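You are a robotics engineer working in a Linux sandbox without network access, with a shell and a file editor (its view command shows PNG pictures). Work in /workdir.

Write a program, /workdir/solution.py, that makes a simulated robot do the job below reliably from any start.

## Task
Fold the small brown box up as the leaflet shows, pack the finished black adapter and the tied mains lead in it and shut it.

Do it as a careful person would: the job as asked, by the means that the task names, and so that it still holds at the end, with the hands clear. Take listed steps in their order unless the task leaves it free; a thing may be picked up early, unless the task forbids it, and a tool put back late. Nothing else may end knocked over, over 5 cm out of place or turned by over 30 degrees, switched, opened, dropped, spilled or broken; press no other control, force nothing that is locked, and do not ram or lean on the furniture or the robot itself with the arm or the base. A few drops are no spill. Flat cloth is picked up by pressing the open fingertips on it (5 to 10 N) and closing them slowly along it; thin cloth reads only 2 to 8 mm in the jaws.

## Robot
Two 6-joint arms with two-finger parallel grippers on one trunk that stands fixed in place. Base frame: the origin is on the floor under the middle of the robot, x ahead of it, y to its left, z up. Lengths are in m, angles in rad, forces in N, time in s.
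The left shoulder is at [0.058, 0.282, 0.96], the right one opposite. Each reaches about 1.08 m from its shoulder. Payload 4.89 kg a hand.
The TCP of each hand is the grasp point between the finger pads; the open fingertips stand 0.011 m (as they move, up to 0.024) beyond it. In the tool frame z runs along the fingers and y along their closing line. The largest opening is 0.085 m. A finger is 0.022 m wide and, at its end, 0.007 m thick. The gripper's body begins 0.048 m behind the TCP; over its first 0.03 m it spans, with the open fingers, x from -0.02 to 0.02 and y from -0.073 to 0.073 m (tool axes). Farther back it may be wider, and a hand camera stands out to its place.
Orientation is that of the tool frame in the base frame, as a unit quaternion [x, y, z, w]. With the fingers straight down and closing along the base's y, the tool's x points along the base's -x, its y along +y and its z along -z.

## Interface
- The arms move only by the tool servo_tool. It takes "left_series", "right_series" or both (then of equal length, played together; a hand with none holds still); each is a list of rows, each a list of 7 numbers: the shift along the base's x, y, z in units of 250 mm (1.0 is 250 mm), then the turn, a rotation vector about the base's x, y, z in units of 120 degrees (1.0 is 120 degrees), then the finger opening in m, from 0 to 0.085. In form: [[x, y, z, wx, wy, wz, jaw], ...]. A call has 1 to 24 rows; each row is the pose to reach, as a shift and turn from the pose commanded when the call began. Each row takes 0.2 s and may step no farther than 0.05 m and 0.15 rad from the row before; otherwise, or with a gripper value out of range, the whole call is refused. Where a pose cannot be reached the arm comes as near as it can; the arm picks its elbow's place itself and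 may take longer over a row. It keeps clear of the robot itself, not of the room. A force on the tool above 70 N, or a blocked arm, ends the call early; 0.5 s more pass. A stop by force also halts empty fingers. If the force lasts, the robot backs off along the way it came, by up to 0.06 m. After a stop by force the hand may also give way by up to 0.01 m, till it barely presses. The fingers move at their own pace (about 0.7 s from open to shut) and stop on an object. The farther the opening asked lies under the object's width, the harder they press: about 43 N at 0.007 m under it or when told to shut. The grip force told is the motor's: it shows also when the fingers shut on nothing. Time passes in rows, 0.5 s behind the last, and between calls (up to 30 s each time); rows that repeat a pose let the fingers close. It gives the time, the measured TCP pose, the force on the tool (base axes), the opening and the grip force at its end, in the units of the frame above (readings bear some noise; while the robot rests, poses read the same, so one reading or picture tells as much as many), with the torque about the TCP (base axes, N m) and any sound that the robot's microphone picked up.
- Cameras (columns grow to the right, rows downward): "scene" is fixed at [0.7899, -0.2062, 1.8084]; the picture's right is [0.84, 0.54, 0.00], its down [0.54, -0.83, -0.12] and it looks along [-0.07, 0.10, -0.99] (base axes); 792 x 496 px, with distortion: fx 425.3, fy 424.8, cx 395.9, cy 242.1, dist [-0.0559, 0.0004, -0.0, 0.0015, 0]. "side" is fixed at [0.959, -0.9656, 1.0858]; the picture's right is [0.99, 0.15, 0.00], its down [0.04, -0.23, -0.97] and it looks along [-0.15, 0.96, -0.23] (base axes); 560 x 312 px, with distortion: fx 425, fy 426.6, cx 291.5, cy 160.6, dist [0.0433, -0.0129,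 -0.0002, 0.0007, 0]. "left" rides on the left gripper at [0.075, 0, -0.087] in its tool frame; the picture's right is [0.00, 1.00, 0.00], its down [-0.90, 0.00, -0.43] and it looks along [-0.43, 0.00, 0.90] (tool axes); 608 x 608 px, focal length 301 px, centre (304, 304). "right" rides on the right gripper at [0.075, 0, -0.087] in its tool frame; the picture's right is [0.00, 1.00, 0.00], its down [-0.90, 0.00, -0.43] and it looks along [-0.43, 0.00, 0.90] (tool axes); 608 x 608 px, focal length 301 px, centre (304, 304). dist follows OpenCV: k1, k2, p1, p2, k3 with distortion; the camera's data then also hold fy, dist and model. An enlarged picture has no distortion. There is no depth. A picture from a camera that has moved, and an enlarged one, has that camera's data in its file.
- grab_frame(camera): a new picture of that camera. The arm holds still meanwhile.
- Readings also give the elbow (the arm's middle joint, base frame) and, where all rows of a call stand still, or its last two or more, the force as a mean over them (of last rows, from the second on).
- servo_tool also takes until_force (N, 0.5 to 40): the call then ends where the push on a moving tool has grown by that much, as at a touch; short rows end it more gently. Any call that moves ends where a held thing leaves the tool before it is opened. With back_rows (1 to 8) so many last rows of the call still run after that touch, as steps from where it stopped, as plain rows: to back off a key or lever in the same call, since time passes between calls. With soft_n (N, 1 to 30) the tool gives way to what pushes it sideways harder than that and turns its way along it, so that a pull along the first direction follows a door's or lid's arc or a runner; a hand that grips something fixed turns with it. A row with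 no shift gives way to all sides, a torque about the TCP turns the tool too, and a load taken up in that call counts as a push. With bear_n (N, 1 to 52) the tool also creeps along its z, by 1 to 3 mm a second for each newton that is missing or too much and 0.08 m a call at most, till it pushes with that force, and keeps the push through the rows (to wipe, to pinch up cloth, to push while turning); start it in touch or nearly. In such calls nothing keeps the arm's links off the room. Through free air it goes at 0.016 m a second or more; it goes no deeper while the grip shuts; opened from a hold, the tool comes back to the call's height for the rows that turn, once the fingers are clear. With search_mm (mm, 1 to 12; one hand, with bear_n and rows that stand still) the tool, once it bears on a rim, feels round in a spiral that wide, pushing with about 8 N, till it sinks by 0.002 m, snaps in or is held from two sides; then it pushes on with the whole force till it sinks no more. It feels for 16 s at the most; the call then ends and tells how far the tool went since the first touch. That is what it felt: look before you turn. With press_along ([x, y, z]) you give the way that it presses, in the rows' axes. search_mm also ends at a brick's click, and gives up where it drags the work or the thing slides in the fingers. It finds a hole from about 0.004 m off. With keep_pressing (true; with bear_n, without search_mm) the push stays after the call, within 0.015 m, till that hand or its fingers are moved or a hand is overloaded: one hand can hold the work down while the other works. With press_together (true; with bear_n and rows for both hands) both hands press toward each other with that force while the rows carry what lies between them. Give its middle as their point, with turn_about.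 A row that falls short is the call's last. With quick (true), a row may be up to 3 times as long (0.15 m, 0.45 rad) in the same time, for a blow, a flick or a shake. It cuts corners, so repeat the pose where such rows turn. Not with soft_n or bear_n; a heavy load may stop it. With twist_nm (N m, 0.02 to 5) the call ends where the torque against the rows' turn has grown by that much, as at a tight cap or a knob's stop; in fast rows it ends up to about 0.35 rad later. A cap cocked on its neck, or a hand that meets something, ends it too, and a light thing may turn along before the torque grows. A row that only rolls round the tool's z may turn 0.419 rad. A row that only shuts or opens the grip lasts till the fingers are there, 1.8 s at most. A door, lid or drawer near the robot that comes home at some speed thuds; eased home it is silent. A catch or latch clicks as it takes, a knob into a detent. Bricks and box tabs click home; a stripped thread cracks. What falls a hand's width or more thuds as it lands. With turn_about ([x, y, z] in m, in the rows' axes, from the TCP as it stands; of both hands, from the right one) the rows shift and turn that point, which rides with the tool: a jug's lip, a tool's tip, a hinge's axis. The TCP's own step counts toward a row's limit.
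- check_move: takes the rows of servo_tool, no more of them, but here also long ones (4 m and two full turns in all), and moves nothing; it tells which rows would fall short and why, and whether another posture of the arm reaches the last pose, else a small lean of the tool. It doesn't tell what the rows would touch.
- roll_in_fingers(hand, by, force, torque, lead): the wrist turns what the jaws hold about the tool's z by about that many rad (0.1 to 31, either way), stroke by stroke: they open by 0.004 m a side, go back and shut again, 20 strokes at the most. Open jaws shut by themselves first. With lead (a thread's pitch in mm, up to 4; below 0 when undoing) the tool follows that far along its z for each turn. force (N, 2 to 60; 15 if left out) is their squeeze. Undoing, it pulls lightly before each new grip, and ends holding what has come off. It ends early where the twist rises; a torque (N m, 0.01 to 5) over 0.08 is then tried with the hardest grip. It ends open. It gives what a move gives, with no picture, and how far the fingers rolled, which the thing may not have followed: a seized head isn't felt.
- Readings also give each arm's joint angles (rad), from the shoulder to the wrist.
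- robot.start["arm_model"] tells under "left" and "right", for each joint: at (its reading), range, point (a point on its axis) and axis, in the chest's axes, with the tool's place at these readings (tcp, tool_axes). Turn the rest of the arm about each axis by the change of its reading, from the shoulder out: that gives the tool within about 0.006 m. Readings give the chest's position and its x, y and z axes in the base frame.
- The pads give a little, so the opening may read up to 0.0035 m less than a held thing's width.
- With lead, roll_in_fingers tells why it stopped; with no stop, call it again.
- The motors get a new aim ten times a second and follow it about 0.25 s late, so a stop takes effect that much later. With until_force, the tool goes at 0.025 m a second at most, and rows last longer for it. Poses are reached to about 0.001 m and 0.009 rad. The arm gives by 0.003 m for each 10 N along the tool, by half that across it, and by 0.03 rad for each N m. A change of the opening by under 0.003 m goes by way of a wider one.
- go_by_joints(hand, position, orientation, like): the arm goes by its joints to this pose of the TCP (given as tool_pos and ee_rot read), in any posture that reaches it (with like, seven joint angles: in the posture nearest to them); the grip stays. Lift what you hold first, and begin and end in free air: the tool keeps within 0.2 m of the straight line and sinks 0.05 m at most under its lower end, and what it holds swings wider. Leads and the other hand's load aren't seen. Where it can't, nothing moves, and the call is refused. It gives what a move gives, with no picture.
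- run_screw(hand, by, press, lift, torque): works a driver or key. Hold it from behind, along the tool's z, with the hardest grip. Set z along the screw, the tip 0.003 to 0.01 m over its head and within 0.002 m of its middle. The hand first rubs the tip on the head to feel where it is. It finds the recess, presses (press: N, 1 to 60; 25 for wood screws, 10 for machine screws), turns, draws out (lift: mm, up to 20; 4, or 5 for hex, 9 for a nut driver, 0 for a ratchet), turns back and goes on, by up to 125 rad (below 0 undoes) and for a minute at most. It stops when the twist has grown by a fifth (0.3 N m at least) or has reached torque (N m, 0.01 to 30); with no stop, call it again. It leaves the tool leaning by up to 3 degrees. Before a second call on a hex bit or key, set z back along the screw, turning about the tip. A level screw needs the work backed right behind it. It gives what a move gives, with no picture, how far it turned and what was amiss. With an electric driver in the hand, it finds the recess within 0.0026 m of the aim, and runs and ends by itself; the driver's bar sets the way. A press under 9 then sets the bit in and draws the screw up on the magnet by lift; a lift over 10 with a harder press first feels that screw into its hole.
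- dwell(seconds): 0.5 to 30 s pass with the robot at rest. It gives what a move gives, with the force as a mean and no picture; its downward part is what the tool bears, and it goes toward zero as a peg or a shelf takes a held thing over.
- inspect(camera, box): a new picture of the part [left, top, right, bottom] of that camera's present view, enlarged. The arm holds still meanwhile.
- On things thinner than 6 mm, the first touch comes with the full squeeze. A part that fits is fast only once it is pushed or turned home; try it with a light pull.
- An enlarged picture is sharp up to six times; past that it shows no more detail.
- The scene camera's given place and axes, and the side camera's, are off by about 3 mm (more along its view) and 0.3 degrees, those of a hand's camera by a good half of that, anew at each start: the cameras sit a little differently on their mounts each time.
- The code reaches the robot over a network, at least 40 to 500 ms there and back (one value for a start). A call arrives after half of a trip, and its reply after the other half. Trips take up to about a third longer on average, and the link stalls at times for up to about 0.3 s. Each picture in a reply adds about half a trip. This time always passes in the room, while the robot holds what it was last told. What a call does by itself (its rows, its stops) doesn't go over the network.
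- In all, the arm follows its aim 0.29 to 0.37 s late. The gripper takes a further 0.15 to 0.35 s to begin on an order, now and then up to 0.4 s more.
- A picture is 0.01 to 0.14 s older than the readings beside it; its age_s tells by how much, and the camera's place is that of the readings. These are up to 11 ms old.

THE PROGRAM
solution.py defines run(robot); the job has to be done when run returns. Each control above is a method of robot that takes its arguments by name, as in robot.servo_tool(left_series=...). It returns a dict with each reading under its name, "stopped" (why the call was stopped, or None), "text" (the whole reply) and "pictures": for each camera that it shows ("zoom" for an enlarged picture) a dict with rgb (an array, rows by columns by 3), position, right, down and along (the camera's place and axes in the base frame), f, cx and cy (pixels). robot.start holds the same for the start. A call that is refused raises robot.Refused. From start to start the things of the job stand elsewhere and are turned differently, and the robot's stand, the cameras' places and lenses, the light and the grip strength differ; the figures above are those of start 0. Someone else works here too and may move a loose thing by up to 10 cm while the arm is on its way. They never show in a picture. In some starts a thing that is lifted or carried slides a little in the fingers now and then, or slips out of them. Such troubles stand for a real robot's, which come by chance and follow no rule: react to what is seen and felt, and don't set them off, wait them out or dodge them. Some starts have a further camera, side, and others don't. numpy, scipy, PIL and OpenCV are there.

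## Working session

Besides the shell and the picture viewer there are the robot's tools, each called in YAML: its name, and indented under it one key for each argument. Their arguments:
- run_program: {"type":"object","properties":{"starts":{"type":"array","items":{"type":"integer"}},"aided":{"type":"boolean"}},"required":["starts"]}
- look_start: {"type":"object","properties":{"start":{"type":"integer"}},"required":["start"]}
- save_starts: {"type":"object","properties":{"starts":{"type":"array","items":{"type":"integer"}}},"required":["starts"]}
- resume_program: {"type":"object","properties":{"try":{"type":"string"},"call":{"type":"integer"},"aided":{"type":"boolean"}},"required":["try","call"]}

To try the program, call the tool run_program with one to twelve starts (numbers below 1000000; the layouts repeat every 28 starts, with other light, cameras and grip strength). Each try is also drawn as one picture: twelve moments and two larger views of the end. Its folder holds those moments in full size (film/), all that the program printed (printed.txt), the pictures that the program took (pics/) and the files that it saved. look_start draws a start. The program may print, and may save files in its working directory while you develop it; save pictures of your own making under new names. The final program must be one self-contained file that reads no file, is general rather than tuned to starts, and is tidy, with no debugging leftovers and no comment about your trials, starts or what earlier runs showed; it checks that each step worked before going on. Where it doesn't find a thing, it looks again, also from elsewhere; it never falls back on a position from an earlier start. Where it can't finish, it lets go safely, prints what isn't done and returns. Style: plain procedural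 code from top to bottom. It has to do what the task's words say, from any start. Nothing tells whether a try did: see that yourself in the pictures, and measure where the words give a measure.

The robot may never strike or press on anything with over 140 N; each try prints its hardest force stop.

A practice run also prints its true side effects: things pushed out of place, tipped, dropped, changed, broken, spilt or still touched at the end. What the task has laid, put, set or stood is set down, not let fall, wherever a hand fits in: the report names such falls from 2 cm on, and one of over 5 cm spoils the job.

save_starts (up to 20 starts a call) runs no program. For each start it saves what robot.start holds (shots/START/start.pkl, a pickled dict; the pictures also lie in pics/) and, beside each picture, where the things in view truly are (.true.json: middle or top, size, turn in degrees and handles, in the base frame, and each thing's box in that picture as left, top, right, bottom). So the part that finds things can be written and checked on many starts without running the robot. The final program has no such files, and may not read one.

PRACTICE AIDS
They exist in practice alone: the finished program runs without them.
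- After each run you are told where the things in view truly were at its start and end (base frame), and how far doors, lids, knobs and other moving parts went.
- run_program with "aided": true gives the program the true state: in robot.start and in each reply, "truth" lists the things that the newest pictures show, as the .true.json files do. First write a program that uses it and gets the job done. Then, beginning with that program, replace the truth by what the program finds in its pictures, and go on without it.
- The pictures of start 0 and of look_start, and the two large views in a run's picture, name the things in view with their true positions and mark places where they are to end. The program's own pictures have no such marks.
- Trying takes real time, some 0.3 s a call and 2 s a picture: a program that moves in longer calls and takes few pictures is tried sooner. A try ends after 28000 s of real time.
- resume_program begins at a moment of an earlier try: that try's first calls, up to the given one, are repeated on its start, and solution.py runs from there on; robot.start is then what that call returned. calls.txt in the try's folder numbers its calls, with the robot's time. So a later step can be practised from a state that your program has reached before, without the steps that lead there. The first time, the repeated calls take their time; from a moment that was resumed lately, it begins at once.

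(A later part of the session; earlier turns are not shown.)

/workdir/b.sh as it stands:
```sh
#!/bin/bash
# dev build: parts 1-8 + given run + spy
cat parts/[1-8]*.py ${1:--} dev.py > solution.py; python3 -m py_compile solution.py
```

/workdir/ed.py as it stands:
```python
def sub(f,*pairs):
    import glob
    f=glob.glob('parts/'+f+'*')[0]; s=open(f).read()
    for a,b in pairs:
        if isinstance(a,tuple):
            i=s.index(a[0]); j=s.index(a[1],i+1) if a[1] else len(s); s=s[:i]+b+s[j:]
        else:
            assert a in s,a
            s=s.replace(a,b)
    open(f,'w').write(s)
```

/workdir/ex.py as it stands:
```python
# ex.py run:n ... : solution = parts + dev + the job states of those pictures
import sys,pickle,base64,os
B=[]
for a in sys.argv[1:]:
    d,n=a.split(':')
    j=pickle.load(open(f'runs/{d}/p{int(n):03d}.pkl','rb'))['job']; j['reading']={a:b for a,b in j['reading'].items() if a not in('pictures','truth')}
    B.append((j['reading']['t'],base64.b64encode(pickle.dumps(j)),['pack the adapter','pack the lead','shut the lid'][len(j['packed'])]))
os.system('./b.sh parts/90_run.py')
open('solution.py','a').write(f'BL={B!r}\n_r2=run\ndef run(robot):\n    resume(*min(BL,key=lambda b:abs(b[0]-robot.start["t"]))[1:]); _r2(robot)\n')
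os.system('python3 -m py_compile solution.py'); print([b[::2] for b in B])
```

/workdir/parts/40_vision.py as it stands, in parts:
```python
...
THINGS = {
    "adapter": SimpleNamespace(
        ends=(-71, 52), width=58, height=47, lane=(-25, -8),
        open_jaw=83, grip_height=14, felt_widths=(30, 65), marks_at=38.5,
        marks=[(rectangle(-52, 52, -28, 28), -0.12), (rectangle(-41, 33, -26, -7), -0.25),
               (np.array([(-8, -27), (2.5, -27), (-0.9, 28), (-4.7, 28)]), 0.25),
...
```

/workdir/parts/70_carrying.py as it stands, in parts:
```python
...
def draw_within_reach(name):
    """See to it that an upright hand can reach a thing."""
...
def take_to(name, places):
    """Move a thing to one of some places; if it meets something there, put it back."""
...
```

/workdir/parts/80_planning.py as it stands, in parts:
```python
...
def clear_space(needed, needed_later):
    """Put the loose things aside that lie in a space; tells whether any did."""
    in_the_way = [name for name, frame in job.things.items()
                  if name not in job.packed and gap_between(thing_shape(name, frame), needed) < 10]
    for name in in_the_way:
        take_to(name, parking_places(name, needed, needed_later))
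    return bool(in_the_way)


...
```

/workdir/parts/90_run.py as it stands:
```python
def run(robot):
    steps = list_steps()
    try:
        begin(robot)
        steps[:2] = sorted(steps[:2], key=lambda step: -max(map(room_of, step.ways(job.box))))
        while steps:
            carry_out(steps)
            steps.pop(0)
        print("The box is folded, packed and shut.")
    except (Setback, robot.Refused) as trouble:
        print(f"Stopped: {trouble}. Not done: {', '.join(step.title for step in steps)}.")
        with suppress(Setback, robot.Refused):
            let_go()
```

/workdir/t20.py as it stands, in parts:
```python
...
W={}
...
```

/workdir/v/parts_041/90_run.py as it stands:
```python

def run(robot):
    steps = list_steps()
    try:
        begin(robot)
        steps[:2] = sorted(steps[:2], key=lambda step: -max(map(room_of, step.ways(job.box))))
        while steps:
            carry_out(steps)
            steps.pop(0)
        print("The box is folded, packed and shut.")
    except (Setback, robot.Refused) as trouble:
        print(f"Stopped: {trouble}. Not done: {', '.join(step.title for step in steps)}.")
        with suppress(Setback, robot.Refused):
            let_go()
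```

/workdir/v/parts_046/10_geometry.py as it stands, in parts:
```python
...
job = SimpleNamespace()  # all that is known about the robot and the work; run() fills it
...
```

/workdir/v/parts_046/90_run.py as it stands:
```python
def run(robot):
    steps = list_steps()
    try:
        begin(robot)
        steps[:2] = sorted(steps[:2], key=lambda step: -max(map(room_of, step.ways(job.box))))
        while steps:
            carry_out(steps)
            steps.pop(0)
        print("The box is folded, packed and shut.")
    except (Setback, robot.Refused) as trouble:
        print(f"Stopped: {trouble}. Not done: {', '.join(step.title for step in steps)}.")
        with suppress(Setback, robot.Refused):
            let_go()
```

```bash
cd /workdir && python3 - <<'E'
from ed import sub
sub('20',('''BACK_MARGINS = np.outer([10] * 40 + [-10] * 14, (0, 0, 0, 1))  # joints have corners; hands are slim''',
'''BACK_MARGINS = np.outer([10] * 40 + [-10] * 8 + [-10, -10, 7] * 2, (0, 0, 0, 1))  # joints, hand, fingers'''))
E
cat t20.py
```

```text
# dry run of all motions against the arm model
import off,traceback
from t2 import *
rng=np.random.default_rng(int(sys.argv[1]))
W={}
def follow(paths,step=ROW_STEP,rest=0,**o):
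    who='>'.join([x.name for x in traceback.extract_stack()[:-1] if x.name not in('move','<lambda>','carry_out')][-2:])
    for row in cut_into_rows(paths,max(step,20)):
        job.aim.update(row)
        for h in row:
            r=room_for(h,[row[h]],job.aim[OTHER[h]])
            if r<W.get(who,(0,))[0]:
                sp,own=arm_shape(h,row[h]); W[who]=(r,'own' if own==r else 'back' if room_for(h,[row[h]])==r else 'other')
off.follow=follow; off.wait=lambda s:0; off.measured_pose=lambda h:(job.aim[h][0],job.aim[h][1] or 31*('pick_up' in [x.name for x in traceback.extract_stack()]))
off.force_on=lambda h:np.zeros(3); off.look=lambda c:None; off.locate_box=lambda *a:True; off.locate_thing=lambda *a:True
def lc(n,h,f): job.things[n]=f; return True
off.look_closely=lc; off.lies_in_lane=lambda n:True
def lut(h,p,f,b):
    up=22*('slide_adapter_into_lane' in [x.name for x in traceback.extract_stack()]); follow({h:[raised(p,up)]}); job.clicked=True; return up
off.lower_until_touch=lut
_rk=off.rake_nearer
def rk(name,d):
    _rk(name,d); fr=job.things[name]; u=(job.shoulder[hands_by_nearness(fr)[0]]-fr[:3,3])[:2]; job.things[name]=shift(*u/np.linalg.norm(u)*d)@fr
off.rake_nearer=rk; off.print=lambda *a:W.__setitem__(a[0][22:],(-99,''))
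MOVED=[0]
def lc(n,h,f):
    if not MOVED[0] and 'pick_up' in [x.name for x in traceback.extract_stack()] and rng.random()<0.4:
        for _ in range(50):
            g=shift(*polar(rng.uniform(40,100),rng.uniform(0,360)))@f@turn('z',rng.uniform(-30,30)); sh=thing_shape(n,g); x,y,_=within(job.bench,g)
            if x>40 and abs(y)<420 and room_at_back(sh)>5 and gap_between(sh,box_shape(job.box))>5 and not is_on_box(g): f=g; MOVED[0]=(n,int(x),int(y)); break
    job.things[n]=f; return True
off.look_closely=lc
for i in map(int,sys.argv[2:]):
    MOVED[0]=0
    prep(i); W.clear(); t=time.time(); J=lambda s,a:placed(*rng.normal(0,s,2),rng.normal(0,a))
    job.box=job.box@J(1,.3); job.bench=job.bench@J(3,.3); job.leaflet=job.leaflet@J(3,.5); job.things={n:f@J(3,2) for n,f in job.things.items()}
    job.aim={h:lookout_pose(h,*LOOKOUTS[0]) for h in HANDS}
    steps=list_steps(); steps[:2]=sorted(steps[:2],key=lambda s:-max(map(room_of,s.ways(job.box)))); e=''
    try:
        while steps: carry_out(steps); steps.pop(0)
    except Exception as x: e='FAIL %s %r'%(steps[0].title,x)
    if e or min([v[0] for v in W.values()]+[0])<-5: print(i,MOVED[0],e,*['%s %d %s;'%(k,*v) for k,v in W.items() if v[0]<-5],'%.0fs'%(time.time()-t),flush=True)
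```

```bash
cd /workdir && python3 - <<'E'
s=open('t20.py').read()
s=s.replace("slide_adapter_into_lane","slide_adapter")
s=s.replace("off.measured_pose=lambda h:(job.aim[h][0],job.aim[h][1] or 31*('pick_up' in [x.name for x in traceback.extract_stack()]))",
"""off.measured_pose=lambda h:(job.aim[h][0],job.aim[h][1] or wd())
def wd():
    f=sys._getframe()
    while f:
        if f.f_code.co_name=='take_to': return THINGS[f.f_locals['name']].width
        f=f.f_back
    return 0""")
open('t20.py','w').write(s)
E
(OMP_NUM_THREADS=1 timeout 560 python3 t20.py 1 $(seq 0 13) > v/a.txt 2>&1; echo done >> v/a.txt) & (OMP_NUM_THREADS=1 timeout 560 python3 t20.py 1 $(seq 14 27) > v/b.txt 2>&1; echo done >> v/b.txt); wait; cut -c1-250 v/a.txt v/b.txt
```

```text
0 ('adapter', 221, -263) FAIL pack the adapter AttributeError("'types.SimpleNamespace' object has no attribute 'robot'") pack the adapter: the arms have no room for it -99 ; 8s
3 ('adapter', 298, -323) FAIL fold up the left side AttributeError("'types.SimpleNamespace' object has no attribute 'robot'") fold up the left side: the arms have no room for it -99 ; 2s
4 ('adapter', 275, -293) FAIL pack the adapter AttributeError("'types.SimpleNamespace' object has no attribute 'robot'") pack the adapter: the arms have no room for it -99 ; 5s
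done
21 ('adapter', 230, -335)  look_from>travel -5 own; 11s
done
```

```bash
cd /workdir && python3 - <<'E'
s=open('t20.py').read()
s=s.replace("off.rake_nearer=rk; off.print=lambda *a:W.__setitem__(a[0][22:],(-99,''))","off.rake_nearer=rk; off.print=lambda *a:0; off.draw_back=lambda h:0")
s=s.replace("rng.random()<0.4","rng.random()<0.6")
open('t20.py','w').write(s)
from ed import sub
sub('80',('''    for name in in_the_way:
        take_to(''','''    for name in in_the_way:
        draw_within_reach(name)
        take_to('''))
E
(for s in 1 3; do OMP_NUM_THREADS=1 timeout 280 python3 t20.py $s $(seq 0 27); echo done; done > v/a.txt 2>&1) & (for s in 2 4; do OMP_NUM_THREADS=1 timeout 280 python3 t20.py $s $(seq 27 -1 0); echo done; done > v/b.txt 2>&1); wait; cut -c1-250 v/a.txt v/b.txt
```

```text
done
21 ('adapter', 184, -419)  look_from>travel -6 own; 7s
done
done
done
```

```bash
cd /workdir && rm -rf v/parts_053 && cp -r parts v/parts_053 && python3 ex.py 044_start22:245 044_start27:245 044_start14:274 044_start9:246 041_start22:287 044_start0:287
```

```text
[(699.2, 'pack the adapter'), (725.1, 'pack the adapter'), (753.1, 'pack the lead'), (756.9, 'pack the adapter'), (784.1, 'pack the lead'), (766.2, 'pack the lead')]
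```

resume_program:
  try: "044_start14"
  call: 274
  aided: true

```text
start 14: the program ran to its end; ended at 1069 s after 137 calls; force stops 0; side effects: none; picture: runs/054_start14/film.png
truly, at the start (base frame, m): small brown box middle [0.5, -0.029, 0.741], turned -3.0 degrees; finished black adapter middle [0.645, -0.331, 0.764], turned 110.0 degrees; small brown box inside top [0.5, -0.028, 0.742], turned -3.0 degrees; tied mains lead middle [0.649, 0.309, 0.754], turned 113.0 degrees; small brown box right lid wing middle [0.612, 0.146, 0.741], turned to 0.0 degrees (shut 90.0, open 0.0); small brown box lid flap middle [0.512, 0.23, 0.741], turned to -0.0 degrees (shut 90.0, open 0.0); leaflet middle [0.786, 0.003, 0.883], turned -91.0 degrees; small brown box lid middle [0.508, 0.148, 0.741], turned to -0.0 degrees (shut 90.0, open 0.0); small brown box right back ear middle [0.618, 0.055, 0.741], turned to 0.0 degrees (shut 90.0, open 0.0); white adapter cover middle [0.668, -0.56, 0.749], turned 1.0 degrees; white adapter cover middle [0.574, -0.568, 0.749], turned -2.0 degrees; small brown box inner wall middle [0.493, -0.179, 0.741], turned to -0.0 degrees (shut 90.0, open 0.0); small brown box back wall middle [0.504, 0.061, 0.741], turned to -0.0 degrees (shut 90.0, open 0.0); small brown box right front ear middle [0.609, -0.123, 0.741], turned to -0.0 degrees (shut 90.0, open 0.0); small brown box wall top middle [0.494, -0.149, 0.741], turned to -0.0 degrees (shut 90.0, open 0.0); white adapter cover middle [0.48, -0.562, 0.749], turned 3.0 degrees
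truly, at the end (base frame, m): small brown box middle [0.511, -0.026, 0.741], turned -3.0 degrees; finished black adapter middle [0.509, -0.047, 0.765], turned -90.0 degrees; small brown box inside top [0.511, -0.025, 0.742], turned -3.0 degrees; tied mains lead middle [0.515, 0.014, 0.755], turned -4.0 degrees; small brown box wall top middle [0.507, -0.086, 0.797], turned to 89.2 degrees (shut 90.0, open 0.0); small brown box right back ear middle [0.57, 0.031, 0.768], turned to 89.0 degrees (shut 90.0, open 0.0); small brown box left back ear middle [0.458, 0.037, 0.769], turned to 89.5 degrees (shut 90.0, open 0.0); small brown box right lid wing middle [0.608, 0.125, 0.814], turned to 74.6 degrees (shut 90.0, open 0.0); small brown box lid middle [0.52, 0.137, 0.794], turned to 0.1 degrees (shut 90.0, open 0.0); small brown box right side middle [0.596, -0.031, 0.769], turned to 91.3 degrees (shut 90.0, open 0.0); small brown box back wall middle [0.516, 0.061, 0.754], turned to 27.8 degrees (shut 90.0, open 0.0); small brown box left lid wing middle [0.438, 0.135, 0.814], turned to 91.7 degrees (shut 90.0, open 0.0); small brown box lid flap middle [0.523, 0.185, 0.845], turned to 71.4 degrees (shut 90.0, open 0.0); small brown box inner wall middle [0.507, -0.083, 0.769], turned to 90.1 degrees (shut 90.0, open 0.0); small brown box front wall middle [0.507, -0.088, 0.769], turned to 89.5 degrees (shut 90.0, open 0.0); small brown box left side middle [0.425, -0.021, 0.769], turned to 90.0 degrees (shut 90.0, open 0.0)
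truly, parts that move: small brown box right lid wing turns from 90 (shut) to 0 (open) degrees: 0 at the start, 0 to 75.6 on the way, 74.6 at the end; small brown box lid flap turns from 90 (shut) to 0 (open) degrees: -0 at the start, -0 to 72.9 on the way, 71.4 at the end; small brown box lid turns from 90 (shut) to 0 (open) degrees: -0 at the start, -0.7 to 6.9 on the way, 0.1 at the end; small brown box right back ear turns from 90 (shut) to 0 (open) degrees: 0 at the start, 0 to 89 on the way, 89 at the end; small brown box inner wall turns from 90 (shut) to 0 (open) degrees: -0 at the start, -0 to 90.1 on the way, 90.1 at the end; small brown box back wall turns from 90 (shut) to 0 (open) degrees: -0 at the start, -0 to 86.2 on the way, 27.8 at the end; small brown box right front ear turns from 90 (shut) to 0 (open) degrees: -0 at the start, -0 to 89.6 on the way, 89.6 at the end; small brown box wall top turns from 90 (shut) to 0 (open) degrees: -0 at the start, -0 to 89.2 on the way, 89.2 at the end
```

resume_program:
  try: "044_start27"
  call: 245
  aided: true

```text
start 27: the program ran to its end; ended at 930 s after 80 calls; force stops 0; side effects: tied mains lead was let fall 2 cm into its place; picture: runs/055_start27/film.png
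truly, at the start (base frame, m): small brown box middle [0.703, 0.116, 0.741], turned 41.0 degrees; finished black adapter middle [0.972, -0.035, 0.764], turned 167.0 degrees; small brown box inside top [0.702, 0.117, 0.742], turned 41.0 degrees; tied mains lead middle [0.363, 0.252, 0.754], turned -18.0 degrees; line lamp switch rocker middle [0.767, 0.484, 1.193], turned to 7.0 degrees (shut -7.0, open 7.0); leaflet middle [0.85, 0.279, 0.883], turned -47.0 degrees; small brown box right lid wing middle [0.662, 0.32, 0.741], turned to 0.0 degrees (shut 90.0, open 0.0); small brown box right back ear middle [0.73, 0.258, 0.741], turned to 0.0 degrees (shut 90.0, open 0.0); small brown box lid middle [0.587, 0.249, 0.741], turned to -0.0 degrees (shut 90.0, open 0.0); small brown box lid flap middle [0.532, 0.311, 0.741], turned to -0.0 degrees (shut 90.0, open 0.0); small brown box back wall middle [0.644, 0.184, 0.741], turned to -0.0 degrees (shut 90.0, open 0.0); small brown box right side middle [0.789, 0.191, 0.741], turned to -0.0 degrees (shut 90.0, open 0.0); small brown box left front ear middle [0.676, -0.026, 0.741], turned to -0.0 degrees (shut 90.0, open 0.0); small brown box left lid wing middle [0.507, 0.184, 0.741], turned to 0.0 degrees (shut 90.0, open 0.0); small brown box left side middle [0.617, 0.041, 0.741], turned to -0.0 degrees (shut 90.0, open 0.0); small brown box right front ear middle [0.847, 0.124, 0.741], turned to -0.0 degrees (shut 90.0, open 0.0)
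truly, at the end (base frame, m): finished black adapter middle [0.728, 0.004, 0.765], turned -52.0 degrees; tied mains lead middle [0.686, 0.04, 0.756], turned 35.0 degrees; small brown box wall top middle [0.742, -0.04, 0.797], turned to 89.0 degrees (shut 90.0, open 0.0); small brown box lid middle [0.705, 0.015, 0.796], turned to 92.6 degrees (shut 90.0, open 0.0); small brown box lid flap middle [0.738, -0.034, 0.772], turned to 87.3 degrees (shut 90.0, open 0.0); small brown box front wall middle [0.743, -0.042, 0.769], turned to 89.5 degrees (shut 90.0, open 0.0); small brown box right lid wing middle [0.774, 0.058, 0.775], turned to 93.0 degrees (shut 90.0, open 0.0); small brown box right side middle [0.779, 0.058, 0.769], turned to 91.2 degrees (shut 90.0, open 0.0); line lamp switch rocker middle [0.767, 0.484, 1.193], turned to 7.0 degrees (shut -7.0, open 7.0); small brown box left lid wing middle [0.639, -0.034, 0.775], turned to 92.2 degrees (shut 90.0, open 0.0); small brown box left side middle [0.637, -0.038, 0.769], turned to 91.1 degrees (shut 90.0, open 0.0); small brown box back wall middle [0.673, 0.062, 0.769], turned to 87.9 degrees (shut 90.0, open 0.0); small brown box right back ear middle [0.721, 0.091, 0.768], turned to 89.6 degrees (shut 90.0, open 0.0); small brown box left back ear middle [0.628, 0.028, 0.768], turned to 89.6 degrees (shut 90.0, open 0.0); leaflet middle [0.85, 0.279, 0.883], turned -47.0 degrees
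truly, parts that move: line lamp switch rocker turns from -7 (shut) to 7 (open) degrees: 7 at the start, 7 to 7 on the way, 7 at the end; small brown box right lid wing turns from 90 (shut) to 0 (open) degrees: 0 at the start, 0 to 94.3 on the way, 93 at the end; small brown box right back ear turns from 90 (shut) to 0 (open) degrees: 0 at the start, 0 to 90 on the way, 89.6 at the end; small brown box lid turns from 90 (shut) to 0 (open) degrees: -0 at the start, -0.4 to 92.6 on the way, 92.6 at the end; small brown box lid flap turns from 90 (shut) to 0 (open) degrees: -0 at the start, -0 to 108 on the way, 87.3 at the end; small brown box back wall turns from 90 (shut) to 0 (open) degrees: -0 at the start, -0 to 90.4 on the way, 87.9 at the end; small brown box right side turns from 90 (shut) to 0 (open) degrees: -0 at the start, -0 to 91.2 on the way, 91.2 at the end; small brown box left front ear turns from 90 (shut) to 0 (open) degrees: -0 at the start, -0 to 89.6 on the way, 89.6 at the end
```

resume_program:
  try: "041_start22"
  call: 287
  aided: true

```text
start 22: the program ran to its end; ended at 961 s after 75 calls; force stops 0; side effects: none; picture: runs/056_start22/film.png
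truly, at the start (base frame, m): small brown box middle [0.711, -0.068, 0.741], turned 74.0 degrees; finished black adapter middle [0.953, -0.16, 0.764], turned -179.0 degrees; small brown box inside top [0.71, -0.068, 0.742], turned 74.0 degrees; tied mains lead middle [0.381, 0.196, 0.754], turned 143.0 degrees; line lamp switch rocker middle [0.767, 0.343, 1.193], turned to 7.0 degrees (shut -7.0, open 7.0); leaflet middle [0.76, 0.217, 0.883], turned -41.0 degrees; small brown box left back ear middle [0.595, -0.154, 0.741], turned to 0.0 degrees (shut 90.0, open 0.0); small brown box left side middle [0.68, -0.178, 0.741], turned to -0.0 degrees (shut 90.0, open 0.0); small brown box left lid wing middle [0.51, -0.119, 0.741], turned to 0.0 degrees (shut 90.0, open 0.0); small brown box right back ear middle [0.656, 0.065, 0.741], turned to 0.0 degrees (shut 90.0, open 0.0); small brown box left front ear middle [0.766, -0.202, 0.741], turned to -0.0 degrees (shut 90.0, open 0.0); small brown box back wall middle [0.624, -0.044, 0.741], turned to -0.0 degrees (shut 90.0, open 0.0); small brown box right lid wing middle [0.566, 0.08, 0.741], turned to 0.0 degrees (shut 90.0, open 0.0); small brown box right side middle [0.742, 0.041, 0.741], turned to -0.0 degrees (shut 90.0, open 0.0); small brown box lid middle [0.541, -0.021, 0.741], turned to -0.0 degrees (shut 90.0, open 0.0); small brown box front wall middle [0.798, -0.093, 0.741], turned to -0.0 degrees (shut 90.0, open 0.0)
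truly, at the end (base frame, m): small brown box middle [0.705, -0.138, 0.741], turned 34.0 degrees; finished black adapter middle [0.712, -0.158, 0.765], turned -58.0 degrees; small brown box inside top [0.705, -0.137, 0.742], turned 34.0 degrees; small brown box wall top middle [0.739, -0.188, 0.797], turned to 88.2 degrees (shut 90.0, open 0.0); small brown box lid middle [0.702, -0.133, 0.796], turned to 93.2 degrees (shut 90.0, open 0.0); small brown box lid flap middle [0.735, -0.183, 0.771], turned to 86.7 degrees (shut 90.0, open 0.0); small brown box front wall middle [0.74, -0.19, 0.769], turned to 89.5 degrees (shut 90.0, open 0.0); small brown box inner wall middle [0.737, -0.186, 0.769], turned to 91.1 degrees (shut 90.0, open 0.0); small brown box right lid wing middle [0.772, -0.09, 0.775], turned to 91.5 degrees (shut 90.0, open 0.0); small brown box right side middle [0.777, -0.091, 0.769], turned to 90.6 degrees (shut 90.0, open 0.0); line lamp switch rocker middle [0.767, 0.343, 1.193], turned to 7.0 degrees (shut -7.0, open 7.0); leaflet middle [0.761, 0.218, 0.883], turned -41.0 degrees; small brown box right back ear middle [0.719, -0.057, 0.768], turned to 89.6 degrees (shut 90.0, open 0.0); small brown box left lid wing middle [0.636, -0.181, 0.775], turned to 92.7 degrees (shut 90.0, open 0.0); small brown box back wall middle [0.67, -0.086, 0.769], turned to 87.9 degrees (shut 90.0, open 0.0); small brown box left side middle [0.634, -0.185, 0.769], turned to 91.3 degrees (shut 90.0, open 0.0)
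truly, parts that move: line lamp switch rocker turns from -7 (shut) to 7 (open) degrees: 7 at the start, 7 to 7 on the way, 7 at the end; small brown box left back ear turns from 90 (shut) to 0 (open) degrees: 0 at the start, 0 to 94.6 on the way, 89.6 at the end; small brown box left side turns from 90 (shut) to 0 (open) degrees: -0 at the start, -0 to 91.4 on the way, 91.3 at the end; small brown box left lid wing turns from 90 (shut) to 0 (open) degrees: 0 at the start, 0 to 93 on the way, 92.7 at the end; small brown box right back ear turns from 90 (shut) to 0 (open) degrees: 0 at the start, 0 to 95 on the way, 89.6 at the end; small brown box left front ear turns from 90 (shut) to 0 (open) degrees: -0 at the start, -0 to 89.6 on the way, 89.6 at the end; small brown box back wall turns from 90 (shut) to 0 (open) degrees: -0 at the start, -0 to 90.6 on the way, 87.9 at the end; small brown box right lid wing turns from 90 (shut) to 0 (open) degrees: 0 at the start, 0 to 91.9 on the way, 91.5 at the end
```

resume_program:
  try: "044_start9"
  call: 246
  aided: true

```text
start 9: the program ran to its end; ended at 1579 s after 292 calls; force stops 0; side effects: none; picture: runs/057_start9/film.png
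truly, at the start (base frame, m): small brown box middle [0.56, -0.099, 0.741], turned -126.0 degrees; finished black adapter middle [1.005, -0.345, 0.764], turned 34.0 degrees; small brown box inside top [0.561, -0.1, 0.742], turned -126.0 degrees; tied mains lead middle [0.482, 0.213, 0.754], turned -124.0 degrees; small brown box right lid wing middle [0.644, -0.289, 0.741], turned to 0.0 degrees (shut 90.0, open 0.0); small brown box left front ear middle [0.555, 0.045, 0.741], turned to -0.0 degrees (shut 90.0, open 0.0); small brown box right back ear middle [0.564, -0.244, 0.741], turned to 0.0 degrees (shut 90.0, open 0.0); small brown box lid middle [0.702, -0.203, 0.741], turned to -0.0 degrees (shut 90.0, open 0.0); small brown box lid flap middle [0.769, -0.252, 0.741], turned to -0.0 degrees (shut 90.0, open 0.0); small brown box left side middle [0.627, -0.007, 0.741], turned to -0.0 degrees (shut 90.0, open 0.0); small brown box back wall middle [0.632, -0.152, 0.741], turned to -0.0 degrees (shut 90.0, open 0.0); leaflet middle [0.879, 0.032, 0.883], turned -45.0 degrees; small brown box right side middle [0.492, -0.191, 0.741], turned to -0.0 degrees (shut 90.0, open 0.0); small brown box left back ear middle [0.699, -0.06, 0.741], turned to 0.0 degrees (shut 90.0, open 0.0); small brown box wall top middle [0.462, -0.028, 0.741], turned to -0.0 degrees (shut 90.0, open 0.0); small brown box inner wall middle [0.438, -0.01, 0.741], turned to -0.0 degrees (shut 90.0, open 0.0)
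truly, at the end (base frame, m): small brown box middle [0.412, -0.138, 0.741], turned -106.0 degrees; finished black adapter middle [0.524, -0.078, 0.766], turned -180.0 degrees; small brown box inside top [0.414, -0.138, 0.742], turned -106.0 degrees; tied mains lead middle [0.439, 0.257, 0.754], turned -135.0 degrees; small brown box lid flap middle [0.658, -0.21, 0.757], turned to 29.2 degrees (shut 90.0, open 0.0); small brown box left side middle [0.437, -0.055, 0.769], turned to 89.5 degrees (shut 90.0, open 0.0); leaflet middle [0.892, 0.048, 0.883], turned -49.0 degrees; small brown box left front ear middle [0.371, -0.066, 0.769], turned to 89.6 degrees (shut 90.0, open 0.0); small brown box left back ear middle [0.494, -0.101, 0.769], turned to 73.9 degrees (shut 90.0, open 0.0); small brown box right lid wing middle [0.561, -0.267, 0.764], turned to 91.9 degrees (shut 90.0, open 0.0); white adapter cover middle [1.09, -0.491, 0.749], turned 43.0 degrees; white adapter cover middle [1.02, -0.553, 0.749], turned 48.0 degrees; small brown box left lid wing middle [0.609, -0.104, 0.763], turned to 74.7 degrees (shut 90.0, open 0.0); small brown box wall top middle [0.355, -0.121, 0.797], turned to 87.4 degrees (shut 90.0, open 0.0)
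truly, parts that move: small brown box right lid wing turns from 90 (shut) to 0 (open) degrees: 0 at the start, 0 to 154.9 on the way, 91.9 at the end; small brown box left front ear turns from 90 (shut) to 0 (open) degrees: -0 at the start, -71.5 to 149.5 on the way, 89.6 at the end; small brown box right back ear turns from 90 (shut) to 0 (open) degrees: 0 at the start, -68.1 to 149.9 on the way, 85.5 at the end; small brown box lid turns from 90 (shut) to 0 (open) degrees: -0 at the start, -1 to 23.1 on the way, 1.9 at the end; small brown box lid flap turns from 90 (shut) to 0 (open) degrees: -0 at the start, -0 to 125.6 on the way, 29.2 at the end; small brown box left side turns from 90 (shut) to 0 (open) degrees: -0 at the start, -0 to 161 on the way, 89.5 at the end; small brown box back wall turns from 90 (shut) to 0 (open) degrees: -0 at the start, -6.3 to 90.4 on the way, -0 at the end; small brown box right side turns from 90 (shut) to 0 (open) degrees: -0 at the start, -0 to 160.1 on the way, 91.3 at the end
```

```bash
cd /workdir && for r in 054 055 056 057; do ./sm.sh $r 160 | grep -v "^RESUMED\|^$"; done
```

```text
02:27:32
== 054_start14
 BW=-999(1) LS=-999(90) LB=-999(89) Cl+[2 1 1] Cl+[-2 -0 1] T lead [133 285 -86]. BW28; Cl+[ 7 5 -179] Cl+[1 5 7] Cl+[ 8 4 178] Cl+[1 6 7]
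P Trouble as I tried to pack the lead: the lead keeps changing its place
 BW28 Cl+[-1 5 -2]
P Trouble as I tried to pack the lead: the fingers did not close on the lead
 BW28 Cl+[ 6 6 -178] Cl+[ 4 6 -10] Cl+[ 6 7 -178] Cl+[1 5 5]
P Trouble as I tried to pack the lead: the lead keeps changing its place
 BW28 Cl+[-1 5 -4] T lead [7 37 -0] BW28 Cl-[-3 -2 1]. Cl-[-3 -2 1] Cl-
P Trouble as I tried to pack the lead: the lead is no longer where it was
 BW28 Cl- Cl- Cl- Cl-
P Stopped: could not pack the lead. Not done: pack the lead, shut the lid.
02:27:32
== 055_start27
 e1.6 BW=-999(28) LF=-999(87) RF=-999(87) Ca+[-19 -5 -145] Ca+[-15 -2 -151] Ca+[-20 -4 -145]
P Trouble as I tried to pack the adapter: the adapter lay on its side
 BW27 Ca+[-22 1 180] Ca+[-21 1 180] T adapter [-10 4 180] BW27 Ca+[-21 -0 -1] Ca+[-21 -0 -2] B lane True [-4 -12 -4].; Cl+[-2 1 -0] T lead [7 37 0] BW27 Cl+[-2 -1 2] B lane True [-1 35 3] e1.5; e1.7 BW88 FL=87(95);
P The box is folded, packed and shut.
02:27:32
== 056_start22
 BW28 LS=-999(92) LB=-999(90) RF=-999(86) RB=-999(89) Cl- Cl+[-0 -8 7] B slid to [160 -64 -12] BW27 Cl+[ 6 -7 -179] Cl+[2 -4 -5] Cl+[-0 -6 4] T lead [7 37 0] BW27 Cl+[-2 1 1] B lane True [0 40 -0].; BW88 LID=93(85) FL=87(95);
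P The box is folded, packed and shut.
02:27:32
== 057_start9
 NOTSEEN a0.34 e11.5 BW=-999(29) LB=-999(89) RB=-999(89) NOTSEEN a0.32 e11.5 BW=-999(29) LB=-999(89) NOTSEEN a0.42 e11.5 BW=-999(29) LB=-999(89) a0.66 e47.3 BW=-999(31) LB=-999(89) Ca+[-1 -1 -1] T adapter [10 4 0] e1.3 BW4
P Trouble as I tried to pack the adapter: the adapter does not lie flat in the box
 a0.83 BW4 Ca+[-3 0 -6] T adapter [-143 59 87] a0.83 LID=22(8) LW=71(86) LB=76(89)
P Trouble as I tried to stand the lid up: the arms have no room for it
 a0.82 BW0 LID=22(12) LW=71(86) LB=76(89) Ca+[-7 0 -5] T adapter [-221 45 19] LW=74(84) LB=78(89) B slid to [170 0 180] a0.81 LB=79(89) Ca+[-3 -1 -1] T adapter [-90 -123 0] a0.75 e2.0 Cl+[-1 -1 -1]
P Trouble as I tried to stand the lid up: the holding hand did not come down where it should
 a0.78 e1.5 BW=6(-2) Cl+[-1 -1 -1] Ca+[-1 1 -2] T adapter [-100 320 54] Cl+[0 -2 -1] T lead [-51 -128 9] NOTSEEN a0.00 e245.4 NOTSEEN a0.00 e245.4 NOTSEEN a0.01 e245.4 NOTSEEN a0.00 e245.4 NOTSEEN a0.00 e245.4
P Trouble as I tried to stand the lid up: the box was not found
 NOTSEEN a0.04 e245.4 BW0 NOTSEEN a0.00 e245.4 BW0 NOTSEEN a0.01 e245.4 BW0 NOTSEEN a0.00 e245.4 BW0 NOTSEEN a0.00 e245.4 BW0
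P Trouble as I tried to pack the adapter: the box was not found
 NOTSEEN a0.02 e245.4 BW0 NOTSEEN a0.01 e245.4 BW0 NOTSEEN a0.00 e245.4 BW0 NOTSEEN a0.00 e245.4 BW0 NOTSEEN a0.00 e245.4 BW0 NOTSEEN a0.00 e238.9 BW=0(35) BW0 Ca+[-2 -1 -2] T adapter [-223 -94 5] e1.3 B slid to [170 0 180]. Ca+[-3 -0 -3] T adapter [-89 -122 -0]. a0.69 BW0 FL=26(74) Ca+[-2 1 -3]
   ! 231 1405 set_down>lower_until_touch  l [-163.4 34. 24.3] F[ 2.7 -0.6 -1.9] j59.7 LS=89 LB=70 BW=-4 LID=19 LW=53 stopped in row 24 (left hand): the held thi
P Trouble as I tried to stand the lid up: stopped in row 24 (left hand): the held thing left the tool; the commanded pose is now the measured one
 a0.73 BW0 FL=29(74) LB=73(89) Ca+[-3 -1 -2] T adapter [193 126 26] NOTSEEN a0.00 e189.9 FL=29(74) LB=74(89) NOTSEEN a0.00 e189.9 FL=29(74) LB=74(89) NOTSEEN a0.00 e189.9 FL=29(74) LB=74(89) NOTSEEN a0.00 e189.9 FL=29(74) LB=74(89) NOTSEEN a0.00 e189.9 FL=29(74) LB=74(89)
P Trouble as I tried to stand the lid up: the box was not found
 NOTSEEN a0.00 e189.9 BW-0 FL=29(74) LB=74(89) a0.71 e435.3 BW=-0(48) FL=29(74) LB=74(89)
P Trouble as I tried to stand the lid up: the arms have no room for it
 NOTSEEN a0.69 e435.3 BW=-0(48) FL=29(74) LB=74(89) e434.8 BW=-0(82) FL=29(74) LB=74(89)
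P Trouble as I tried to pack the adapter: could not stand the lid up
 NOTSEEN a0.68 e434.8 BW=-0(82) FL=29(74) LB=74(89) e434.8 BW=-0(81) FL=29(74) LB=74(89)
P Trouble as I tried to pack the adapter: the arms have no room for it
 NOTSEEN a0.66 e434.8 BW=-0(81) FL=29(74) LB=74(89) e435.2 BW=-0(82) FL=29(74) LB=74(89)
P Trouble as I tried to pack the adapter: the arms have no room for it
 NOTSEEN a0.65 e435.2 BW=-0(82) FL=29(74) LB=74(89) e434.9 BW=-0(80) FL=29(74) LB=74(89)
P Stopped: could not pack the adapter. Not done: pack the adapter, pack the lead, shut the lid.
```

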